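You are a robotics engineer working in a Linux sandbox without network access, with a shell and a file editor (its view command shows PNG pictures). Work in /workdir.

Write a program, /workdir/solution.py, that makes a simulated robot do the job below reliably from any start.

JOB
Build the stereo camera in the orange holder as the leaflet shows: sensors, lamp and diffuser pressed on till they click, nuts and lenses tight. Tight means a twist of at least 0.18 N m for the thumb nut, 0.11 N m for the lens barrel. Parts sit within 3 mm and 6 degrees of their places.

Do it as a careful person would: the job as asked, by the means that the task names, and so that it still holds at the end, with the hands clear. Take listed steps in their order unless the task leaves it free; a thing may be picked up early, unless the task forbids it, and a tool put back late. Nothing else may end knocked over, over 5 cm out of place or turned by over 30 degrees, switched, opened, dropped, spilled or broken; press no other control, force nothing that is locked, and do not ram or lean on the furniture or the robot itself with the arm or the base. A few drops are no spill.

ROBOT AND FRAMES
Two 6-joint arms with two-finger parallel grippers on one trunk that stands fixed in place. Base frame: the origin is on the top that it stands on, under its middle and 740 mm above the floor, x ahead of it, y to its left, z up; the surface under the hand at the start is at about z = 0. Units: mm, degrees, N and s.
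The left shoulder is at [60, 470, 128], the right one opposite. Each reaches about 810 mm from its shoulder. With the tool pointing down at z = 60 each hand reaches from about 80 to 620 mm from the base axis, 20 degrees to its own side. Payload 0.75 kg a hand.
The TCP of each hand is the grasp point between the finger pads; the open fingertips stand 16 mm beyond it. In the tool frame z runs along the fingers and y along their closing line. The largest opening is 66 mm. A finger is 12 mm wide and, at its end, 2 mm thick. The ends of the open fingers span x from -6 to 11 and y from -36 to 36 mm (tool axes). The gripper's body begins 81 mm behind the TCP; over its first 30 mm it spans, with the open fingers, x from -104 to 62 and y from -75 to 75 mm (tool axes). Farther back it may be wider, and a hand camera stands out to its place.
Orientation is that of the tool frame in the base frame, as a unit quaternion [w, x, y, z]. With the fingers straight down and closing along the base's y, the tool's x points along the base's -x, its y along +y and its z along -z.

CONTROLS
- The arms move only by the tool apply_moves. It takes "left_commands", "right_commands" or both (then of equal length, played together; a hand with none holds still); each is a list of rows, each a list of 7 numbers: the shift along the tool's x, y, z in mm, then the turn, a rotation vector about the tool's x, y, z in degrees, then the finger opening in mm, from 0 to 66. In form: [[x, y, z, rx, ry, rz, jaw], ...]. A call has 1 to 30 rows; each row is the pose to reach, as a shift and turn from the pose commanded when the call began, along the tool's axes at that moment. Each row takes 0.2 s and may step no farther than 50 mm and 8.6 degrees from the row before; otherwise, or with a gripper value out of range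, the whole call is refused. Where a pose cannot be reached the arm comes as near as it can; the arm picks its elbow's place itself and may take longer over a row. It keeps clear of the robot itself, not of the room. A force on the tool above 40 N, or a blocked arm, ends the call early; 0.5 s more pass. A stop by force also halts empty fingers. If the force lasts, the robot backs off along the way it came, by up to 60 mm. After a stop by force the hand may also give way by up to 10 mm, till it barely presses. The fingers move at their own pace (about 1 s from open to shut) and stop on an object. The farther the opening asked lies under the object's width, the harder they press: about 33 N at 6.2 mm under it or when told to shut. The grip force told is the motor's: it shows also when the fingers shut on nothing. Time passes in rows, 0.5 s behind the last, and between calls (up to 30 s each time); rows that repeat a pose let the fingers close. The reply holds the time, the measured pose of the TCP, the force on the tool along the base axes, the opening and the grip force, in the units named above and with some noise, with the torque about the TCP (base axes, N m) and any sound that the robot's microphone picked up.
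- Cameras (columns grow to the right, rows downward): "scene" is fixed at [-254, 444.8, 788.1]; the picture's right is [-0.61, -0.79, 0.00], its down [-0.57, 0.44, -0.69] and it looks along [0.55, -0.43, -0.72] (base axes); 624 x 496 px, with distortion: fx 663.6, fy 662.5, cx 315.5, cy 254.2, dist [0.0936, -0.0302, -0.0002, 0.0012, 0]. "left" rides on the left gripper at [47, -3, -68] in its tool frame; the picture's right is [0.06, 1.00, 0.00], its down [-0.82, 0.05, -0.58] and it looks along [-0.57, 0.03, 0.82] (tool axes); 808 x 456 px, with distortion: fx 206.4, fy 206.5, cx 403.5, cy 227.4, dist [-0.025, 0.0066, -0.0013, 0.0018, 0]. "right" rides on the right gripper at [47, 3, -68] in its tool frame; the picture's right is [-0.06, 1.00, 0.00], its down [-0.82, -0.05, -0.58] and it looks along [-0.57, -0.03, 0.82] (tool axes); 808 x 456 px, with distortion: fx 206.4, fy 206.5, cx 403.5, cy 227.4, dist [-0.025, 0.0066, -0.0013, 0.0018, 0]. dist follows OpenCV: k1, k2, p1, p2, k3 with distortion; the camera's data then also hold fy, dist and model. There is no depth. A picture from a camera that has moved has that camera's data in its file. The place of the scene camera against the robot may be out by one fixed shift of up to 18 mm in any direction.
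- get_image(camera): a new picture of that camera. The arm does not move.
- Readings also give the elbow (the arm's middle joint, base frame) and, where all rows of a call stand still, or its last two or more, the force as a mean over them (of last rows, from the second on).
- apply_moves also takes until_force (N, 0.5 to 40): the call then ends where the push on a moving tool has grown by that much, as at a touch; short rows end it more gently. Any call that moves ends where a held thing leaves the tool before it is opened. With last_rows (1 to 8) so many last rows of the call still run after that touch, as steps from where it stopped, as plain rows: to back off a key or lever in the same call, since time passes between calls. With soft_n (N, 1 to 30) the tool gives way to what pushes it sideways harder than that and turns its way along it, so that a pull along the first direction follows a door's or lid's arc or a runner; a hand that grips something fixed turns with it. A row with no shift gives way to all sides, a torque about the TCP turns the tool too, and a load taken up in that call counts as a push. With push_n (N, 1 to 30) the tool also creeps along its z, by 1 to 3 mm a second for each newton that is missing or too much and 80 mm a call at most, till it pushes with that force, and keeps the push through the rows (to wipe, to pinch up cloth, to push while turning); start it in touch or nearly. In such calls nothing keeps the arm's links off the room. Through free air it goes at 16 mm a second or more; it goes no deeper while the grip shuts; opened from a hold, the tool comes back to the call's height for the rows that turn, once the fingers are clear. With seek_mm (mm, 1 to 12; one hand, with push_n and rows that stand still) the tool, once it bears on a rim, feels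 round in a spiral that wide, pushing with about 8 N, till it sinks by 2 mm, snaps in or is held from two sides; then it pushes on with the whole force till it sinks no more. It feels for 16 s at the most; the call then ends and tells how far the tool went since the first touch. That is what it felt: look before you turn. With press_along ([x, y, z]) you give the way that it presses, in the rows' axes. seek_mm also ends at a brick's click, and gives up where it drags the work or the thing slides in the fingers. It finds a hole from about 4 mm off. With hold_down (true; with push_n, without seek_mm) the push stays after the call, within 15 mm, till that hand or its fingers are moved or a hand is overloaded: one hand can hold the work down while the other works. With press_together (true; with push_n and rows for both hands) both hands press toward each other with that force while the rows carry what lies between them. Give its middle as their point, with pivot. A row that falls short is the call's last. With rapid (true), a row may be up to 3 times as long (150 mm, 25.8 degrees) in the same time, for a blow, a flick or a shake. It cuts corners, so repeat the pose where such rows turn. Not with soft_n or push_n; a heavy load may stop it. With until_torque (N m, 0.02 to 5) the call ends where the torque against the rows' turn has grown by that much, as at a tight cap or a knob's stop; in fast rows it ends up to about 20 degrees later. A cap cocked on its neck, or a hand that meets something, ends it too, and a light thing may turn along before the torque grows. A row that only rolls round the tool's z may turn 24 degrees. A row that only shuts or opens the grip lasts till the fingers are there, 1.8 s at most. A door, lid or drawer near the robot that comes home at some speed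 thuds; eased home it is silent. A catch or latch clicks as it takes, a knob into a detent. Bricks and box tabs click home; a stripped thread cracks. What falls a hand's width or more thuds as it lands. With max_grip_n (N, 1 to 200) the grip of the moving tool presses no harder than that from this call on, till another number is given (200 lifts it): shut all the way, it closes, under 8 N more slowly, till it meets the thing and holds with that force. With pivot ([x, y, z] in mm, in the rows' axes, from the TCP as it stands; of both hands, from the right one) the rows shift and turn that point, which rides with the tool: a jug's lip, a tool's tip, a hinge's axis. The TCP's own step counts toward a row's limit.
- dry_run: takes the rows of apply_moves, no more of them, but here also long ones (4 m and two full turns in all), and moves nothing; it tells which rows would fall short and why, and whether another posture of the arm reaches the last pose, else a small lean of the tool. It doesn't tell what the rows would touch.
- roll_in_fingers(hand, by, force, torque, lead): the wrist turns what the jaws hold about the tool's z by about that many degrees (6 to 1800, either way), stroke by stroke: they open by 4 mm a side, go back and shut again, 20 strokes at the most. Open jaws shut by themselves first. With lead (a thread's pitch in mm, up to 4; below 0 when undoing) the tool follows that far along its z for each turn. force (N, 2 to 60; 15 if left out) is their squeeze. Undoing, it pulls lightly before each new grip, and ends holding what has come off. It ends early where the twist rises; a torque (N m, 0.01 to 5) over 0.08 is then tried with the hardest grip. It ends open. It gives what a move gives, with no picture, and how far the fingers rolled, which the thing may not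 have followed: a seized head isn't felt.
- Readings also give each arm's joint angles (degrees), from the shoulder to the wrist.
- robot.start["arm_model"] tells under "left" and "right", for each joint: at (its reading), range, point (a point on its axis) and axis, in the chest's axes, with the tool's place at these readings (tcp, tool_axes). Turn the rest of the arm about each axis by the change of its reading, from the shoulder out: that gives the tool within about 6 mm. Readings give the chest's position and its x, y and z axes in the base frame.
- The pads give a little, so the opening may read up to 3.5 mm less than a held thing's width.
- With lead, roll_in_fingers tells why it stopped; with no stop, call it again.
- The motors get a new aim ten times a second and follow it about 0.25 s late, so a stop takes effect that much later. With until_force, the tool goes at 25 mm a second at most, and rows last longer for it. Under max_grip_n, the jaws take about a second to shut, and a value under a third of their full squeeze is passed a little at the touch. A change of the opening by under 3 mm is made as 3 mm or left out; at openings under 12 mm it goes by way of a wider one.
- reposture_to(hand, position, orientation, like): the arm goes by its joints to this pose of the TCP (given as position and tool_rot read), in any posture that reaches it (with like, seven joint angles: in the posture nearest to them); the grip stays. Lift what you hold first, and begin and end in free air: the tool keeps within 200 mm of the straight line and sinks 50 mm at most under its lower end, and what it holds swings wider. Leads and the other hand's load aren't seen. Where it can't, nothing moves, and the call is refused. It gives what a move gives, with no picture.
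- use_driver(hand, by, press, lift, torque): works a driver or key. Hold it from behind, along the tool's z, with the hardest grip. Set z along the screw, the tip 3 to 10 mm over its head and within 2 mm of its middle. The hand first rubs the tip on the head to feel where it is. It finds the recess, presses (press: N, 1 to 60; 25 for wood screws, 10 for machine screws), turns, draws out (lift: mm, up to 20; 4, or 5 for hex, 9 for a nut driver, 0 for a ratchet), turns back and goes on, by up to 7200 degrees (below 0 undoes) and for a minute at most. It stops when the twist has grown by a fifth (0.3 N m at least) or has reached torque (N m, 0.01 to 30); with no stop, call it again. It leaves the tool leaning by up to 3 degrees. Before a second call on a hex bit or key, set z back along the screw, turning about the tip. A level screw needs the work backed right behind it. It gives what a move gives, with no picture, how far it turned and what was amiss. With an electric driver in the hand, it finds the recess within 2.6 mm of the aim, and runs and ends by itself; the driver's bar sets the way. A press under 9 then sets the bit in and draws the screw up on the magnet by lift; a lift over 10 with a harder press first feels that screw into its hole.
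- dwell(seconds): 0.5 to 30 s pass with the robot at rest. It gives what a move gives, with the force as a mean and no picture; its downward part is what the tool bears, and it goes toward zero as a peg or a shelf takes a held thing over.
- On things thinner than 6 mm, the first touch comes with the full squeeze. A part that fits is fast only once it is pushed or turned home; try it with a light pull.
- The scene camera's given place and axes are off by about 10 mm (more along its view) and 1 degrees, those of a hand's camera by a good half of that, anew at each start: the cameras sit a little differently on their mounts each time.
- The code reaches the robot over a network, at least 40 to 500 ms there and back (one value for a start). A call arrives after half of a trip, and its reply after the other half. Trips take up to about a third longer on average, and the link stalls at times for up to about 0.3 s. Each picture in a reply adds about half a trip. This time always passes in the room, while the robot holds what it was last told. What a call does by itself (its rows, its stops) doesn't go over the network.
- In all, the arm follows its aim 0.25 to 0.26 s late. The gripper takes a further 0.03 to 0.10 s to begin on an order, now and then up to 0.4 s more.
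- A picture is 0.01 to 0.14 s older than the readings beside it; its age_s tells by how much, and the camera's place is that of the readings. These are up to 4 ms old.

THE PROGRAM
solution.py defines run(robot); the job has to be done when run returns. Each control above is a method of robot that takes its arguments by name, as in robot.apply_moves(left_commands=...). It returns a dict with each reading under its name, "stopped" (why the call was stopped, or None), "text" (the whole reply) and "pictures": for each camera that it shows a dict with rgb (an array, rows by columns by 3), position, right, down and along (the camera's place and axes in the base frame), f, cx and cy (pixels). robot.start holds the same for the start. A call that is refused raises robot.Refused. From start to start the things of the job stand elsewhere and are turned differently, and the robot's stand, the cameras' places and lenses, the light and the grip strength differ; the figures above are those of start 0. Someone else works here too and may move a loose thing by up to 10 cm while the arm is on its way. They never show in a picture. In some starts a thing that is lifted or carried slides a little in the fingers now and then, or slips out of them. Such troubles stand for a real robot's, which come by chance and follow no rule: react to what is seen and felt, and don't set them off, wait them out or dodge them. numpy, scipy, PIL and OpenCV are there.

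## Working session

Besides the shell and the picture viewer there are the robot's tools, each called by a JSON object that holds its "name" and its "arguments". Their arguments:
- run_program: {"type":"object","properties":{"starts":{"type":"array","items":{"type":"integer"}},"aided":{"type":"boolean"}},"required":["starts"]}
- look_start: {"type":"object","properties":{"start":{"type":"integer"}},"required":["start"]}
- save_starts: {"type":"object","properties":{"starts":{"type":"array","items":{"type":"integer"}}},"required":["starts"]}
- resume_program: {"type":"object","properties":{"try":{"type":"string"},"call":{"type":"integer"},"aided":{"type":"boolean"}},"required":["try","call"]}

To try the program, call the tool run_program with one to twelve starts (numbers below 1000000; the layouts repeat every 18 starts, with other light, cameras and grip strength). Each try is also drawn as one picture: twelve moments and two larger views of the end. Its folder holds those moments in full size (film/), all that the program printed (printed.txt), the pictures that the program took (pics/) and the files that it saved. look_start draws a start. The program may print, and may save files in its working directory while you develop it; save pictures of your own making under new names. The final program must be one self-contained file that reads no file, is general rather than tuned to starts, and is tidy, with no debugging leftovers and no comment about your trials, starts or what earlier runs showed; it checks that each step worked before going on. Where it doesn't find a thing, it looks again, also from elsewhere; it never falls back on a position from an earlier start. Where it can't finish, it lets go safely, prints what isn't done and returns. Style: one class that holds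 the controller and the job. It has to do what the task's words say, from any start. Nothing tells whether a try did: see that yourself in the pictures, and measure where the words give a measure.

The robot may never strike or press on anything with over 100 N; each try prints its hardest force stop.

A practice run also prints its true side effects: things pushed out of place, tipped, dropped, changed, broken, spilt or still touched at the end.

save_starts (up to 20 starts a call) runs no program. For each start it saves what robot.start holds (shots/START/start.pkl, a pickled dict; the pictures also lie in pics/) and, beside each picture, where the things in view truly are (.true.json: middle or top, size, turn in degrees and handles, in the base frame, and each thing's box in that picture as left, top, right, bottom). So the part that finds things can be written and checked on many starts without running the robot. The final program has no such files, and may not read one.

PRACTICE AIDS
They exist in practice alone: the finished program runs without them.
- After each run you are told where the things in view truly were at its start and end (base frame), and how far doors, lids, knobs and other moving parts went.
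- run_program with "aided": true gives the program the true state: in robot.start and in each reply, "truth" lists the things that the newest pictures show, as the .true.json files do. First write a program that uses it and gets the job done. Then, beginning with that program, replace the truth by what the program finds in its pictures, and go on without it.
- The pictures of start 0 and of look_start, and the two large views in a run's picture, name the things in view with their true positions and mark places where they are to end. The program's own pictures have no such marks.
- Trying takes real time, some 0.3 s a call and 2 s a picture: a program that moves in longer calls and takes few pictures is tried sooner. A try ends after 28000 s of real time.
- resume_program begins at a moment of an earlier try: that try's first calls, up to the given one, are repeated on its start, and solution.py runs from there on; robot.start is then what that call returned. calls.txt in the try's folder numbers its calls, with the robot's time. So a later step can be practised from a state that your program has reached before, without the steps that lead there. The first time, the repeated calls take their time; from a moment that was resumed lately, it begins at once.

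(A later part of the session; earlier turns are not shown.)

```bash
cd /workdir; cat src/d_*.py src/e_*.py
```

```text
# ----------------------------------------------------------------------------------------- the job

# Standard deviations: of an arm's joint zeros and foot, of what these leave unexplained at the tool,
# of the camera's mount, and of a part that stands or is held.
ARM_DOUBT = [1, 1.5, 1.5, 2.5, 2, 2.5, 6, 6, 3]
SWAY_DOUBT = np.array([0.25, 0.25, 0.25, 0.12, 0.12, 0.08])
MOUNT_DOUBT = [0.2, 0.2, 0.3, 0.15, 0.15, 0.1]
STANDING_DOUBT = [40, 40, 0.01, 0.01, 0.01, 25]
HELD_DOUBT = np.array([1.5, 0.5, 1.0, 0.7, 0.7, 1.5])
PUSHED_DOUBT = np.array([0.3, 0.05, 1.2, 0.2, 1.2, 0.1])
SLID_DOUBT = np.array([1.5, 0.5, 3, 1, 4, 1.5])
RELEASED_DOUBT = np.array([1.5, 1.5, 1.5, 1, 1, 2])
SEATED_DOUBT = np.array([0.5, 0.5, 0.15, 0.1, 0.1, 0.4])
THREAD_DOUBT = np.array([0.25, 0.25, 0.8, 0.5, 0.5, 0.01])
PLAY = dict(housing=[0.6, 0.6, 0, 0, 0, 0.3], board=[0.4, 0.4, 0, 0, 0, 0.2], cover=[0.3, 0.3, 0, 0, 0, 0.15])

STIFFNESS = np.array([2.6, 2.6, 2.6, 1, 1, 1]) * 1000
WIGGLE = 1.5
CLEAR_HEIGHT = 115.0
LEAST_SUPPORT = 0.55
LEVEL = 2.0

# Places (x, y toward the arm's own side, z, yaw toward that side) from which a hand looks over the table.
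OVERVIEW = [(440, 300, 230, 0), (250, 230, 250, 0), (50, 240, 250, 0)]
SECOND_LOOKS = [(470, 440, 210, 20), (270, 450, 210, 0), (300, 90, 210, -30), (170, 120, 210, -70), (20, 290, 210, -80),
                (400, 220, 220, -60), (330, 330, 210, 80)]
PARKING = (230, 400, 190, 0)

# How a part is held: the fingertips' height over its underside, its width there, the tool's yaws and
# leans to it, the place along it, and how far it lies from the wrist's axis toward the middle of the
# pads. Spare grips only serve to move a part that is hard to get at.
Grip = namedtuple("Grip", "tips width yaws leans x inset", defaults=((0,), 0, 3))
ALL_ROUND = range(0, 360, 15)
LEANS = (0, 8, -8, 15, -15, 22, -22, 30, -30)
GRIPS = dict(housing=Grip(3.2, 54, (0, 180)), board=Grip(4.5, 24, (90, 270)), sensor=Grip(3.5, 21.5, (0, 90, 180, 270)),
             cover=Grip(6, 54, (0, 180)), nut=Grip(3.2, 24.5, ALL_ROUND, inset=0), lens=Grip(13, 27, ALL_ROUND, inset=0),
             lamp=Grip(4, 17.5, ALL_ROUND), diffuser=Grip(3.2, 18, ALL_ROUND))
SPARE_GRIPS = dict(housing=[Grip(6, 6, (90, 270), LEANS, OPTIC_X * a) for a in ENDS],
                   cover=[Grip(24.5, 16, ALL_ROUND, LEANS, OPTIC_X * a) for a in ENDS])

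# The leaflet's steps: what goes on what, where, from what height over its seat it is guided, at what
# height its catch or thread begins, and the twist in N m that makes it tight.
Step = namedtuple("Step", "kind onto places height entry fixing catch twist", defaults=(0, 0))
STEPS = [Step(HOUSING, HOLDER, (0,), 8, 9, "lay"),
         Step(BOARD, HOUSING, (0,), 16, 31, "lay"),
         Step(SENSOR, BOARD, (OPTIC_X, -OPTIC_X), 1.6, 4, "click", 1.2),
         Step(COVER, HOUSING, (0,), 14.3, 32.7, "lay"),
         Step(NUT, COVER, (STUD_X, -STUD_X), 23.2, 9.5, "screw", 4.6, 0.18),
         Step(LENS, COVER, (OPTIC_X, -OPTIC_X), 23.2, 5, "screw", 2.5, 0.11),
         Step(LAMP, COVER, (0,), 23.2, 5.6, "click", 2.4),
         Step(DIFFUSER, LAMP, (0,), 16, 5, "click", 1.5)]
PITCH = 0.8
STROKE = 150.0
ATTEMPTS = 10

SEARCH = [(0, 0), (0, 0), (0.9, 0), (-0.9, 0), (0, 0.9), (0, -0.9), (1.6, 0), (-1.6, 0)]

Fit = namedtuple("Fit", "state doubt support")
Job = namedtuple("Job", "arm part carrier seat step")


class CameraBuilder:
    """Controls both arms and does the job.

    Arms, cameras and parts are nodes of one tree: each has a carrier (None for the table), a base
    pose on it, and a slot in one vector of small corrections that the hand cameras' pictures refine.
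    """

    def __init__(self, robot):
        self.robot = robot
        self.state, self.doubt = np.zeros(0), np.zeros((0, 0))
        self.arms = [self.make_arm(hand) for hand in HANDS]
        self.holder = self.make_node(HOLDER)
        self.parts = [self.make_node(kind) for kind in
                      (HOUSING, BOARD, SENSOR, SENSOR, COVER, NUT, NUT, LENS, LENS, LAMP, DIFFUSER)]
        self.leaflet = self.make_node(LEAFLET)
        self.decoys, self.faults, self.clicks = [], [], 0
        self.note(robot.start)

    # ------------------------------------------------------------------------- where things are

    def make_node(self, kind=None, carrier=None, base=None, doubt=STANDING_DOUBT):
        slot = np.arange(len(doubt)) + len(self.state)
        self.state = np.r_[self.state, np.zeros(len(doubt))]
        self.doubt = block_diag(self.doubt, np.diag(np.square(doubt)))
        return SimpleNamespace(kind=kind, carrier=carrier, base=base, slot=slot, chain=None, score=0.0)

    def make_arm(self, hand):
        start = self.robot.start
        arm = self.make_node(doubt=ARM_DOUBT)
        arm.hand, arm.gains = hand, colour_gains(start["pictures"][hand])
        arm.chain = make_chain(start["arm_model"][hand], np.array(start["chest position"]))
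        arm.joints = read_joints(arm.chain, start, hand)
        arm.aim = arm.looked_from = forward(arm.chain, arm.joints)[0]
        arm.bias, arm.drag, arm.adrift, arm.oriented, arm.grip = np.zeros(6), np.zeros(6), True, False, None
        arm.jaw = arm.width = min(start[hand + "_width"], 66.0)
        given = inv(arm.aim) @ camera_pose(start["pictures"][hand])
        mount = fit_mount([(make_view(start["pictures"][hand], arm.gains, given, arm.width), arm.width)], given)
        arm.tool = self.make_node(None, arm, np.eye(4), SWAY_DOUBT)
        arm.camera = self.make_node(None, arm.tool, mount, MOUNT_DOUBT)
        return arm

    def attach(self, node, carrier, base, doubt):
        """Forgets where a node was and takes it to be at the base pose on its carrier."""
        node.carrier, node.base = carrier, base
        self.state[node.slot] = 0
        self.doubt[node.slot] = self.doubt[:, node.slot] = 0
        self.doubt[node.slot, node.slot] = np.square(doubt)

    def stir(self):
        """Allows for a touch having shifted the built parts within their play, and a held one in the fingers."""
        for part in self.parts:
            if self.is_built(part):
                self.doubt[part.slot, part.slot] += np.square(PLAY.get(part.kind.name, 0))
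            elif self.hand_of(part):
                self.loosen_hold(part, PUSHED_DOUBT)

    def locate(self, node, state):
        """A node's pose in the base frame, and how it shifts and turns with each correction."""
        if node is None:
            return np.eye(4), np.zeros((6, len(state)))
        error = state[node.slot]
        outer, rates = self.locate(node.carrier, state)
        if node.chain:
            pose, rates[:, node.slot[:6]] = forward(node.chain, node.joints + error[:6])
            rates[:3, node.slot[6:]] = np.eye(3)
            return upright(*error[6:]) @ pose, rates
        pose = outer @ node.base @ as_pose(error)
        rates[:3] += np.cross(rates[3:].T, pose[:3, 3] - outer[:3, 3]).T * RAD
        rates[:3, node.slot[:3]] = rates[3:, node.slot[3:]] = (outer @ node.base)[:3, :3]
        return pose, rates

    def pose(self, node):
        return self.locate(node, self.state)[0]

    def picture(self, arm):
        """A new view from the arm's camera."""
        picture = self.robot.get_image(camera=arm.hand)["pictures"][arm.hand]
        return self.view_of(arm, picture)

    def view_of(self, arm, picture):
        """The view in a picture just taken. The sway known from the last one fades with the way since."""
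        here = forward(arm.chain, arm.joints)[0]
        kept = 0.9 * np.exp(-norm(pose_gap(here, arm.looked_from) / [200, 200, 200, 60, 60, 60]))
        slot, arm.looked_from = arm.tool.slot, here
        self.state[slot] *= kept
        self.doubt[slot] *= kept
        self.doubt[:, slot] *= kept
        self.doubt[slot, slot] += (1 - kept ** 2) * SWAY_DOUBT ** 2
        return make_view(picture, arm.gains, arm.camera.base, arm.width)

    def measure(self, arm, view, nodes, state, reach):
        """Finds the edges of the nodes' solids in a view, near where the state puts them."""
        camera, camera_rates = self.locate(arm.camera, state)
        located = [self.locate(node, state) for node in nodes]
        pieces = [(k, piece, inv(camera) @ located[k][0]) for k, node in enumerate(nodes) for piece in node.kind.solids]
        drawn = [(k, piece, *outline(piece, pose)) for k, piece, pose in pieces
                 if piece.colour and (piece.colour != ANY or reach <= 3)]
        points, normals = (np.vstack([entry[column] for entry in drawn]) for column in (2, 3))
        group = np.repeat(np.arange(len(drawn)), [len(entry[2]) for entry in drawn])
        shown = (points[:, 2] > 15) & (np.abs(points[:, 0]) < 2.1 * points[:, 2]) & in_sight(view, project(view, points))
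        shown &= points @ camera[2, :3] < -0.4 * norm(points, axis=1)
        for _, piece, pose in pieces:
            shown[shown] = ~hidden_by(piece, pose, points[shown])
        points, normals, group = points[shown], normals[shown], group[shown]
        if len(points) == 0:
            return None
        owner = np.array([entry[0] for entry in drawn])[group]
        spots, slopes = mapped(camera, points), edge_slopes(view, points, normals) @ camera[:3, :3].T
        rates = -edge_rates(spots - camera[:3, 3], slopes) @ camera_rates
        for k, (pose, own_rates) in enumerate(located):
            rates[owner == k] += edge_rates(spots[owner == k] - pose[:3, 3], slopes[owner == k]) @ own_rates
        reach = np.clip(1.5 + 4 * np.sqrt((rates @ self.doubt * rates).sum(1)), 2, reach)
        colours = np.array([entry[1].colour for entry in drawn], np.float32)[group]
        scale = view.focal[0] / points[:, 2]
        sizes = np.array([entry[1].reach for entry in drawn])[group] * scale
        distance, strength = find_edges(view, points, normals, colours, np.clip(0.8 * sizes, 2, reach))
        return SimpleNamespace(points=points, owner=owner, group=group, rates=rates, reach=reach,
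                               distance=distance, sharp=strength > 5, blur=0.3 + 0.12 * scale)

    def fit(self, arm, view, nodes, state):
        """Refines all corrections from a view, starting at the given state; nothing is kept yet.

        Each solid counts as a few measurements only, and may look a little larger or smaller than it is.
        The support of a node is the share of its visible outline that lies on an edge.
        """
        count, firmness = len(state), inv(self.doubt)
        for reach in (26, 18, 12, 8, 5, 3, 2, 2):
            edges = self.measure(arm, view, nodes, state, reach)
            if edges is None:
                return Fit(self.state, self.doubt, np.zeros(len(nodes)))
            _, group, sizes = np.unique(edges.group, return_inverse=True, return_counts=True)
            rates = np.hstack([edges.rates, np.eye(len(sizes))[group]])
            prior = block_diag(firmness, np.eye(len(sizes)) / 0.3 ** 2)
            pull = np.r_[firmness @ (self.state - state), np.zeros(len(sizes))]
            share, step = edges.sharp * np.minimum(0.6, 10 / sizes)[group], np.zeros(len(prior))
            for _ in range(4):
                weight = share * trust(edges.distance - rates @ step, np.maximum(edges.blur, (edges.reach - 1) / 2.5))
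                matrix = prior + rates.T @ (rates * weight[:, None])
                step = np.linalg.solve(matrix, pull + rates.T @ (weight * edges.distance))
            state = state + step[:count]
        on_edge = edges.sharp & (np.abs(edges.distance - edges.rates @ step[:count]) < 2.6 * edges.blur)
        support = np.bincount(edges.owner, on_edge, len(nodes)) / np.maximum(np.bincount(edges.owner, None, len(nodes)), 12)
        doubt = inv(matrix)[:count, :count]
        return Fit(state, (doubt + doubt.T) / 2, support)

    # ---------------------------------------------------------------------------- moving an arm

    def note(self, reply):
        self.reply = reply
        self.clicks += "snap" in str(reply.get("heard"))
        for arm in self.arms:
            arm.joints = read_joints(arm.chain, reply, arm.hand)
            arm.width = reply[arm.hand + "_width"]

    def call(self, control, **arguments):
        self.note(getattr(self.robot, control)(**arguments))
        return self.reply

    def joints_for(self, arm, pose):
        """Joint readings at which the tool truly has the pose, or None if it is out of reach."""
        error = self.state[arm.slot]
        joints = reach(arm.chain, upright(*-error[6:]) @ pose @ inv(as_pose(self.state[arm.tool.slot])))
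        return None if joints is None else joints - error[:6]

    def pose_at(self, arm, joints):
        error = self.state[arm.slot]
        return upright(*error[6:]) @ forward(arm.chain, joints + error[:6])[0] @ as_pose(self.state[arm.tool.slot])

    def send(self, arm, aims, **options):
        """Plays commanded tool poses, one a row. Tells whether all of them were played.

        A stop puts the command about where the arm stands.
        """
        for first in range(0, len(aims), 30):
            batch = aims[first:first + 30]
            rows = [[*map(float, as_six(inv(arm.aim) @ aim)), float(arm.jaw)] for aim in batch]
            reply = self.call("apply_moves", **{arm.hand + "_commands": rows}, **options)
            arm.aim = batch[-1]
            if reply["stopped"] or any("out of reach" in key for key in reply):
                arm.aim, arm.adrift = forward(arm.chain, arm.joints)[0], True
                return False
        return True

    def aim_for(self, arm, joints):
        return forward(arm.chain, joints - droop(arm.chain, joints) + arm.bias)[0]

    def regain_aim(self, arm):
        """Commands the pose that the arm stands in outright, so that the command is known again."""
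        aim = self.aim_for(arm, arm.joints)
        x, y, z, w = map(float, Rotation.from_matrix(aim[:3, :3]).as_quat())
        like = np.zeros(7)
        like[arm.chain.used] = arm.joints
        try:
            self.call("reposture_to", hand=arm.hand, position=aim[:3, 3].tolist(), orientation=[w, x, y, z],
                      like=like.tolist())
        except self.robot.Refused:
            return
        arm.aim, arm.adrift = aim, False

    def follow(self, arm, path):
        """Moves through joint angles, one set a row, leading each moving joint by its friction.

        Each move corrects the joints' offsets and frictions by a share of what they missed.
        """
        path = np.array(path)
        ways = np.diff(path, axis=0, prepend=[arm.joints])
        ways = np.sign(ways) * (np.abs(ways).sum(0) > 0.08)
        led = [joints + (stickiness(arm.chain, joints) + arm.drag) * way for joints, way in zip(path, ways)]
        if not self.send(arm, in_rows(arm.aim, [self.aim_for(arm, joints) for joints in [*led, led[-1], led[-1], path[-1]]])):
            return False
        missed = 0.1 * np.clip(path[-1] - arm.joints, -0.25, 0.25)
        arm.bias = np.clip(arm.bias + missed * np.abs(ways[-1]), -0.5, 0.5)
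        arm.drag = np.clip(arm.drag + missed * ways[-1], -0.15, 0.2)
        return True

    def glide(self, arm, pose, pace):
        """Moves the tool along a straight line, by about the pace in each row."""
        start = self.pose(arm.tool)
        count = int(norm(pose_gap(pose, start) / [1, 1, 1, 0.4, 0.4, 0.4]) / pace) + 2
        path = [self.joints_for(arm, between(start, pose, k / count)) for k in range(1, count + 1)]
        path = list(itertools.takewhile(lambda joints: joints is not None, path))
        return bool(path) and self.follow(arm, path) and len(path) == count

    def nudge(self, arm, pose, across=0.6, up=1.0, yaw=0.6, tries=4):
        """Brings the tool to a pose close by, within the given tolerances. Tells whether it got there.

        A joint that has stayed short of its goal is sent that much beyond it.
        """
        goal, beyond = self.joints_for(arm, pose), np.zeros(6)
        for attempt in range(tries + 1):
            gap, start = pose_gap(pose, self.pose(arm.tool)), arm.joints
            if norm(gap[:2]) < across and abs(gap[2]) < up and abs(gap[5]) < yaw:
                return True
            if goal is None or attempt == tries or not self.follow(arm, [(start + goal) / 2, goal + beyond]):
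                return False
            short = goal - arm.joints
            beyond = np.where(short * (goal - start) > 0, beyond + np.clip(0.7 * short, -0.3, 0.3), 0)
        return False

    def bearing_down(self, arm, joints, force):
        """The command under which the arm, held at the joint angles, pushes straight down with the force."""
        return self.aim_for(arm, joints - forward(arm.chain, joints)[1][2] / RAD * force / STIFFNESS)

    def obstacles(self, ignored=()):
        """Face planes, in the base frame, of all that the hand has to keep clear of."""
        planes = [piece.planes for piece in FIXTURES]
        for node in [self.leaflet, self.holder, *self.parts]:
            if node.base is not None and not self.hand_of(node) and not any(node is other for other in ignored):
                into = inv(self.pose(node))
                planes += [piece.planes @ into for piece in node.kind.solids if piece.reach > 9]
        return planes

    def hand_of(self, part):
        return next((arm for arm in self.arms if part.carrier is arm.tool), None)

    def held_by(self, arm):
        return next((part for part in self.parts if part.carrier is arm.tool), None)

    def hull_of(self, arm):
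        """Points on the hand and on the underside of what it holds, in the tool's frame."""
        part, points = self.held_by(arm), hand_points(arm.jaw if arm.jaw > 0 else arm.width)
        if part is None:
            return points
        length, width, _ = part.kind.size
        underside = [[x, side * width / 2, 0] for x in np.linspace(-length / 2, length / 2, 7) for side in ENDS]
        return np.vstack([points, mapped(inv(self.pose(arm.tool)) @ self.pose(part), np.array(underside))])

    def within_reach(self, arm, pose, radius=600.0):
        """The pose, drawn toward the shoulder to the given radius and as far as it takes to reach it."""
        pose, foot = pose.copy(), arm.chain.points[0, :2]
        way = pose[:2, 3] - foot
        for distance in np.arange(min(radius, norm(way)), 0, -10):
            pose[:2, 3] = foot + way * distance / norm(way)
            if self.joints_for(arm, pose) is not None:
                return pose
        return None

    def above(self, arm, pose, height):
        """The pose raised toward the height, as far as the arm reaches."""
        poses = (raised(pose, rise) for rise in np.arange(height - pose[2, 3], 0, -8))
        return next((higher for higher in poses if self.joints_for(arm, higher) is not None), pose)

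    def routes(self, arm, goal):
        """Ways to the goal as joint angles at their corners: up, across and down, ever more roundabout."""
        start = self.pose(arm.tool)
        low = max(CLEAR_HEIGHT, min(start[2, 3], goal[2, 3]))
        if norm(pose_gap(goal, start)[[0, 1, 5]]) < 30:
            yield [self.joints_for(arm, goal)]
        for height, radius in ((low, 600), (low, 420), (low + 50, 320), (low + 100, 240)):
            ends = [self.above(arm, pose, height) for pose in (start, goal)]
            inner = [self.within_reach(arm, raised(pose, max(height - pose[2, 3], 0)), radius) for pose in ends]
            corners = [self.joints_for(arm, pose) for pose in (ends[0], *inner, ends[1], goal) if pose is not None]
            yield [joints for joints in corners if joints is not None]

    def travel(self, arm, goal):
        """Takes the hand to a pose by the first way that keeps clear of everything."""
        if self.joints_for(arm, goal) is None:
            return False
        if arm.adrift:
            self.regain_aim(arm)
        obstacles, hull, best = self.obstacles(), self.hull_of(arm), (-np.inf, None)
        wanted = min(20, *(clearance(obstacles, mapped(pose, hull)) - 2 for pose in (self.pose(arm.tool), goal)))
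        for corners in self.routes(arm, goal):
            path = joint_path(arm.chain, [arm.joints, *corners])
            room = clearance(obstacles, np.vstack([mapped(self.pose_at(arm, joints), hull) for joints in path]))
            if room > best[0]:
                best = room, path
            if room >= wanted:
                break
        return self.follow(arm, best[1])

    def set_jaw(self, arm, opening):
        arm.jaw = opening
        self.send(arm, [arm.aim])
```

```bash
cd /workdir; cat src/f_*.py src/g_*.py src/h_*.py
```

```text
    # ---------------------------------------------------------------------------- finding things

    def look(self, arm, wanted=(), view=None, state=None, least=LEAST_SUPPORT):
        """Fits the assembly, what the hand holds and the wanted parts to a view; gives each one's support.

        The fit is kept only if all wanted parts are where it puts them.
        """
        view = view or self.picture(arm)
        nodes = [node for node in [self.holder, *self.parts] if node.base is not None and (
            self.is_built(node) or node.carrier is arm.tool or any(node is other for other in wanted))]
        fit = self.fit(arm, view, nodes, self.state if state is None else state)
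        for node, support in zip(nodes, fit.support):
            node.support = support
        if any(node.support < least for node in wanted):
            return False
        self.state, self.doubt = fit.state, fit.doubt
        return True

    def is_built(self, node):
        return node is self.holder or node.carrier is not None and self.is_built(node.carrier)

    def sight_holder(self, arm, view):
        """Looks for the holder in a view and, if it is there, learns the arm's errors from it."""
        found = sightings(chart_of(view, self.pose(arm.camera)), HOLDER)
        if not found or found[0].score < 0.8 or found[0].seen < 0.7:
            return
        first, state = self.holder.base is None, self.state.copy()
        if first:
            self.attach(self.holder, None, found[0].pose, STANDING_DOUBT)
        x, y, *_, yaw = as_six(inv(self.holder.base) @ found[0].pose)
        state[self.holder.slot] = x, y, 0, 0, 0, wrapped(yaw, 180)
        if self.look(arm, [self.holder], view, state, least=0.8):
            arm.oriented = True
        elif first:
            self.holder.base = None

    def is_plausible(self, chart, kind, pose):
        """Whether a loose part could stand at the pose and be seen there."""
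        spot = pose[None, :3, 3] + [0, 0, 5]
        fixed = [piece.planes for piece in FIXTURES] + [HOLDER.solids[0].planes @ inv(self.pose(self.holder))]
        behind = self.leaflet.base is not None and hidden_by(
            LEAFLET.solids[0], upright(*-chart.eye) @ self.leaflet.base, spot - chart.eye)[0]
        known = any(name == kind.name and norm(place - spot) < 20 for name, place in self.decoys)
        near = pose[0, 3] > -60 and min(radius_of(arm.chain, pose) for arm in self.arms) < 700
        return clearance(fixed, spot) > 4 and near and not behind and not known

    def take_stock(self, chart):
        """Updates from a chart where the loose parts stand."""
        loose = [part for part in self.parts if part.carrier is None]
        for part in loose:
            if part.base is not None and is_bare(chart, part.kind, self.pose(part)):
                part.base, part.score = None, 0.0
        kinds = {part.kind.name: part.kind for part in loose}.values()
        found = [(sighting, kind) for kind in kinds for sighting in sightings(chart, kind)
                 if self.is_plausible(chart, kind, sighting.pose)]
        updated = []
        for sighting, kind in sorted(found, key=lambda entry: -entry[0].score):
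            near = [part for part in loose if part.base is not None and norm(
                (self.pose(part) - sighting.pose)[:2, 3]) < (max(40, kind.size[0] / 2) if part.kind is kind else 22)]
            same = [part for part in near if part.kind is kind]
            rivals = [part for part in near if part.kind is not kind]
            part = min(same or [part for part in loose if part.kind is kind], key=lambda part: part.score)
            needed = max([part.score - 0.12 * bool(same), *(rival.score for rival in rivals)])
            if sighting.score > needed and not any(part is other for other in updated):
                for rival in rivals:
                    rival.base, rival.score = None, 0.0
                self.attach(part, None, sighting.pose, STANDING_DOUBT)
                part.score = sighting.score
                updated.append(part)

    def side_pose(self, arm, x, y, z, yaw):
        side = np.sign(arm.chain.points[0, 1])
        return self.within_reach(arm, pointing_down(x, y * side, z, yaw * side))

    def survey(self):
        """Finds the holder, the leaflet and the parts, and learns both arms' errors on the way."""
        shots = []
        for stop in [None, *OVERVIEW, *SECOND_LOOKS]:
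            if len(shots) > 2 * len(OVERVIEW) and all(arm.oriented for arm in self.arms):
                break
            for arm in self.arms:
                if stop:
                    self.travel(arm, self.side_pose(arm, *stop))
                view = self.picture(arm) if stop else self.view_of(arm, self.robot.start["pictures"][arm.hand])
                self.sight_holder(arm, view)
                shots.append((arm, view, arm.joints))
        if self.holder.base is None:
            return False
        charts = [chart_of(view, self.pose_at(arm, joints) @ arm.camera.base) for arm, view, joints in shots]
        leaflet = find_leaflet(charts)
        if leaflet.score > 0.2:
            self.attach(self.leaflet, None, leaflet.pose, STANDING_DOUBT)
        for chart in charts:
            self.take_stock(chart)
        return True

    def make_room(self, arm):
        """Takes the other hand out of the way."""
        for other in self.arms:
            parking = self.side_pose(other, *PARKING)
            if other is not arm and norm((self.pose(other.tool) - parking)[:3, 3]) > 60:
                self.travel(other, parking)

    def viewpoint(self, arm, pose, height, setback):
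        """A clear pose from which the camera looks down on a place, near the hand's present yaw."""
        obstacles, hull, present = self.obstacles(), self.hull_of(arm), yaw_of(self.pose(arm.tool))
        offsets = [(-setback - back, aside) for back, aside in ((0, 0), (45, 0), (0, 60), (0, -60), (95, 0))]
        for rise, offset, change in itertools.product((0, 40, 90), offsets, (0, 30, -30, 60, -60, 90, -90, 135, -135, 180)):
            goal = self.within_reach(arm, upright(*pose[:2, 3], height + rise, present + change) @ pointing_down(*offset))
            if goal is not None and clearance(obstacles, mapped(goal, hull)) > 25:
                joints = self.joints_for(arm, goal)
                if abs(joints[5]) < 140 and shoulder_room(arm.chain, joints) > 10:
                    return goal
        return None

    def inspect(self, arm, part):
        """Looks at a loose part from above and measures its pose. Tells whether it was there."""
        low = 170 if part.kind.size[0] > 50 else CLEAR_HEIGHT
        for height, setback in ((low, 15), (low + 40, 80)):
            goal = self.viewpoint(arm, self.pose(part), height, setback)
            if goal is None or not self.travel(arm, goal):
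                continue
            view = self.picture(arm)
            part.score = 0.0
            self.take_stock(chart_of(view, self.pose(arm.camera)))
            if part.base is None:
                return False
            for twist in (0, 30, 30) if part.kind is SENSOR else (0,):
                self.attach(part, None, self.pose(part) @ upright(yaw=twist), STANDING_DOUBT)
                if self.look(arm, [part], view, least=LEAST_SUPPORT if part.score else 0.8):
                    return True
        self.decoys.append((part.kind.name, self.pose(part)[:3, 3]))
        part.base, part.score = None, 0.0
        return False

    # --------------------------------------------------------------------------- taking a part

    def easiest(self, arm, part, grip, grasps, least_room):
        """Of tool poses that hold a part, the one that is clearest and easiest for the arm; None if none will do."""
        obstacles, hull, options = self.obstacles([part]), hand_points(min(grip.width + 14, 66)), []
        for grasp in grasps:
            room = clearance(obstacles, mapped(grasp, hull))
            joints = self.joints_for(arm, grasp) if room > least_room else None
            lifted = None if joints is None else self.joints_for(arm, raised(grasp, part.kind.size[2] + 15))
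            if lifted is not None and shoulder_room(arm.chain, joints) > 0:
                rolling = 0.03 * abs(joints[5] - arm.joints[5]) + 0.02 * abs(joints[5])
                straining = 0.3 * (180 - tilt_of(grasp)) + 0.3 * max(45 - lifted[2], 0)
                options.append((min(room, shoulder_room(arm.chain, joints), 20) - rolling - straining, grasp))
        return max(options, key=lambda option: option[0])[1] if options else None

    def choose_grasp(self, arm, part, grip, pose, least_room=1.0):
        """The best tool pose for a grip on a part that has the pose, or None if the arm has none."""
        grasps = [pose @ pointing_down(grip.x, 0, grip.tips + 0.1 * abs(lean), yaw) @ as_pose([0, 0, 0, 0, lean, 0])
                  @ upright(-grip.inset, 0, -TIP) for yaw, lean in itertools.product(grip.yaws, grip.leans)]
        return self.easiest(arm, part, grip, grasps, least_room)

    def pick(self, arm, part, grip):
        """Takes a part that was just measured off the table. Tells whether the hand holds it."""
        grasp = self.choose_grasp(arm, part, grip, self.pose(part))
        if grasp is None:
            return False
        on_part, rise = inv(self.pose(part)) @ grasp, part.kind.size[2] + 12 if part.kind is not BOARD else 25
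        arm.grip, arm.jaw = grip, min(grip.width + 14, 66)
        if not self.travel(arm, raised(grasp, rise)):
            return False
        if not self.look(arm, [part]):
            return False
        grasp = self.pose(part) @ on_part
        self.nudge(arm, raised(grasp, rise), across=1.5, up=5, yaw=2, tries=2)
        self.glide(arm, raised(grasp, 0.5), pace=6)
        if self.nudge(arm, grasp, across=1.0, up=1.3, yaw=1.5, tries=3) or self.nudge(arm, grasp, across=1.8, up=2.3, yaw=3):
            self.set_jaw(arm, 0)
        if not -4.5 < arm.width - grip.width < 2.5:
            self.let_go(arm)
            return False
        hold, planned = self.hold_of(arm, part), inv(on_part)
        pitch = turn_vector(hold[:3, :3] @ on_part[:3, :3])[1]
        self.attach_to_hand(arm, part, as_pose([hold[0, 3], planned[1, 3], hold[2, 3], 0, pitch, 0]) @ frame(planned[:3, :3]))
        self.glide(arm, self.above(arm, self.pose(arm.tool), 60), pace=8)
        return True

    def attach_to_hand(self, arm, part, hold, doubt=HELD_DOUBT):
        self.attach(part, arm.tool, hold, np.full(6, 0.01))
        self.loosen_hold(part, doubt)

    def loosen_hold(self, part, doubt):
        """Adds to the doubt about a held part, along the tool's axes."""
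        along = block_diag(part.base[:3, :3], part.base[:3, :3])
        spread = doubt * [1, 1, 1, 1, 1, bool(part.kind.period)]
        self.doubt[np.ix_(part.slot, part.slot)] += along.T @ np.diag(spread ** 2) @ along

    def hold_of(self, arm, part):
        return inv(self.pose(arm.tool)) @ self.pose(part)

    def holds(self, arm):
        """Whether the fingers are still shut on the part that they took."""
        return arm.width > max(arm.grip.width - 8, 1)

    def check_hold(self, arm, part):
        """Measures how a part lies in the fingers, anew if it has slid. Tells whether it is still held."""
        if not self.holds(arm):
            return False
        view = self.picture(arm)
        if self.look(arm, [part], view, least=0.7):
            return True
        hold = self.hold_of(arm, part)
        tries = [(part.support + 0.05, hold, HELD_DOUBT)]
        for slide, pitch in itertools.product((0, 5, -4), (0, 7, -7)):
            guess = as_pose([0, 0, slide + TIP, 0, pitch, 0]) @ upright(z=-TIP) @ hold
            self.attach_to_hand(arm, part, guess, SLID_DOUBT)
            tries.append((self.fit(arm, view, [part], self.state).support[0] - 0.003 * len(tries), guess, SLID_DOUBT))
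        support, guess, doubt = max(tries, key=lambda entry: entry[0])
        self.attach_to_hand(arm, part, *((guess, doubt) if support > 0.45 else (hold, HELD_DOUBT)))
        self.look(arm, [part], view, least=0.4)
        return True

    def let_go(self, arm):
        """Opens the fingers and draws them straight up."""
        self.set_jaw(arm, min(arm.grip.width + 13, 66))
        here = self.pose(arm.tool)
        self.glide(arm, self.above(arm, here, max(here[2, 3] + 35, 90)), pace=8)

    # -------------------------------------------------------------------------- setting a part on

    def seat_for(self, arm, part, carrier, spot):
        """How the held part is best turned on a spot of its carrier; None if the arm can't set it there."""
        hold, place = self.hold_of(arm, part), self.pose(carrier) @ spot
        grasps = [place @ upright(yaw=yaw) @ inv(hold) for yaw in range(0, 360, part.kind.period or 15)]
        grasp = self.easiest(arm, part, arm.grip, grasps, -1.5)
        return None if grasp is None else spot @ inv(place) @ grasp @ hold

    def goal_for(self, job, rise):
        """The tool's pose at which the held part is right over its seat."""
        return raised(self.pose(job.carrier) @ job.seat, rise) @ inv(self.hold_of(job.arm, job.part))

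    def misfit(self, job):
        """The part's pose as seen from its seat."""
        return inv(self.pose(job.carrier) @ job.seat) @ self.pose(job.part)

    def height_over(self, job):
        """How far the higher end of the part is over its seat."""
        pose = self.misfit(job)
        return pose[2, 3] + abs(pose[2, 0]) * min(job.part.kind.size[0] / 2, STUD_X)

    def bear_down(self, arm, force):
        """Pushes straight down with the force, then eases off. Gives the force that was read."""
        joints = arm.joints
        sinking = np.linalg.solve(forward(arm.chain, joints)[1], [0, 0, -1, 0, 0, 0])
        lead = stickiness(arm.chain, joints) * np.sign(sinking) * [0, 1, 1, 0, 1, 0]
        shares = [*np.arange(3, force, 4), force, force, force]
        whole = self.send(arm, in_rows(arm.aim, [self.bearing_down(arm, joints + lead, share) for share in shares]))
        felt = self.reply[arm.hand + "_wrist_force"][2] if whole else np.inf
        self.send(arm, in_rows(arm.aim, [self.bearing_down(arm, arm.joints, 1)]))
        self.stir()
        return felt

    def wiggle_down(self, arm, pose, twisting):
        """Lowers the tool to a pose and circles it there from the wrist, so that what has caught slips in."""
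        start, goal = arm.joints, self.joints_for(arm, pose)
        if goal is None:
            return
        lead = stickiness(arm.chain, goal) * np.sign(goal - start) * [0, 1, 1, 0, 1, 0]
        path = [start + (goal - start) * k / 7 + lead for k in range(1, 8)]
        for k, size in enumerate([*np.linspace(0.6, WIGGLE, 16), 0.8 * WIGGLE, 0.6 * WIGGLE, 0.4 * WIGGLE, 0.2 * WIGGLE, 0]):
            circling = np.array([0, 0, 0, np.cos(1.15 * k), np.sin(1.15 * k), twisting * 0.7 * np.sin(1.7 * k)])
            path.append(goal + lead * [0, 1, 1, 0, 0, 0] + size * circling)
        self.send(arm, in_rows(arm.aim, [self.aim_for(arm, joints) for joints in path]))
        self.stir()

    def lower(self, job):
        """Brings the held part over its seat and down into its guides, trying round about if it catches on them."""
        arm, part, entry, clicks = job.arm, job.part, job.step.entry, self.clicks
        is_long = part.kind.size[0] > 50
        for offset in SEARCH:
            aimed = job._replace(seat=job.seat @ upright(*offset))
            self.glide(arm, self.goal_for(aimed, entry + 5), pace=5)
            if not self.check_hold(arm, part):
                return False
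            self.nudge(arm, self.goal_for(aimed, entry + 4.5), across=0.55, up=2.5, yaw=0.35 if is_long else 1.5, tries=3)
            self.wiggle_down(arm, self.goal_for(aimed, max(entry - 10, job.step.catch - 2.5)), is_long)
            held = self.check_hold(arm, part)
            if self.clicks > clicks or held and self.height_over(job) < max(entry - 4, (entry + job.step.catch) / 2):
                return True
        return False

    def free_spots(self, part, arms):
        """Clear places on the table at which each of the arms can hold the part, the nearest first."""
        length, width, _ = part.kind.size
        body = np.array([[x, y, 4] for x in np.linspace(-length / 2, length / 2, 13) for y in (-width / 2, 0, width / 2)])
        obstacles, spots = self.obstacles([part]), []
        for x, y, yaw in itertools.product(range(60, 440, 15), range(-300, 301, 15), range(0, 180, 30) if length > width else [0]):
            spot = upright(x, y, 0, yaw)
            stretch = max(radius_of(arm.chain, spot) for arm in arms)
            room = clearance(obstacles, mapped(spot, body)) if 300 < stretch < 575 and norm([x, y]) > 165 else 0
            if room > 6:
                spots.append((stretch - 2 * min(room, 30), spot))
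        for _, spot in sorted(spots, key=lambda entry: entry[0]):
            if all(self.choose_grasp(arm, part, GRIPS[part.kind.name], spot, 2.5) is not None for arm in arms):
                yield spot

    def put_down(self, arm):
        """Stands what the hand holds on a clear place of the table, for both arms to reach if there is one."""
        part = self.held_by(arm)
        for spot in itertools.chain(self.free_spots(part, self.arms), self.free_spots(part, [arm])):
            job = Job(arm, part, None, self.seat_for(arm, part, None, spot), None)
            if job.seat is not None and self.travel(arm, self.goal_for(job, 35)) or not self.holds(arm):
                break
        else:
            return
        self.check_hold(arm, part)
        if self.holds(arm):
            self.glide(arm, self.goal_for(job, -1.5), pace=4)
            self.bear_down(arm, 4)
        self.leave_behind(arm)

    def leave_behind(self, arm):
        """Lets go of a part, or of where it was, and takes it to stand on the table below."""
        part = self.held_by(arm)
        place = self.pose(part)
        self.attach(part, None, upright(*place[:2, 3], 0, yaw_of(place)), STANDING_DOUBT)
        self.let_go(arm)
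```

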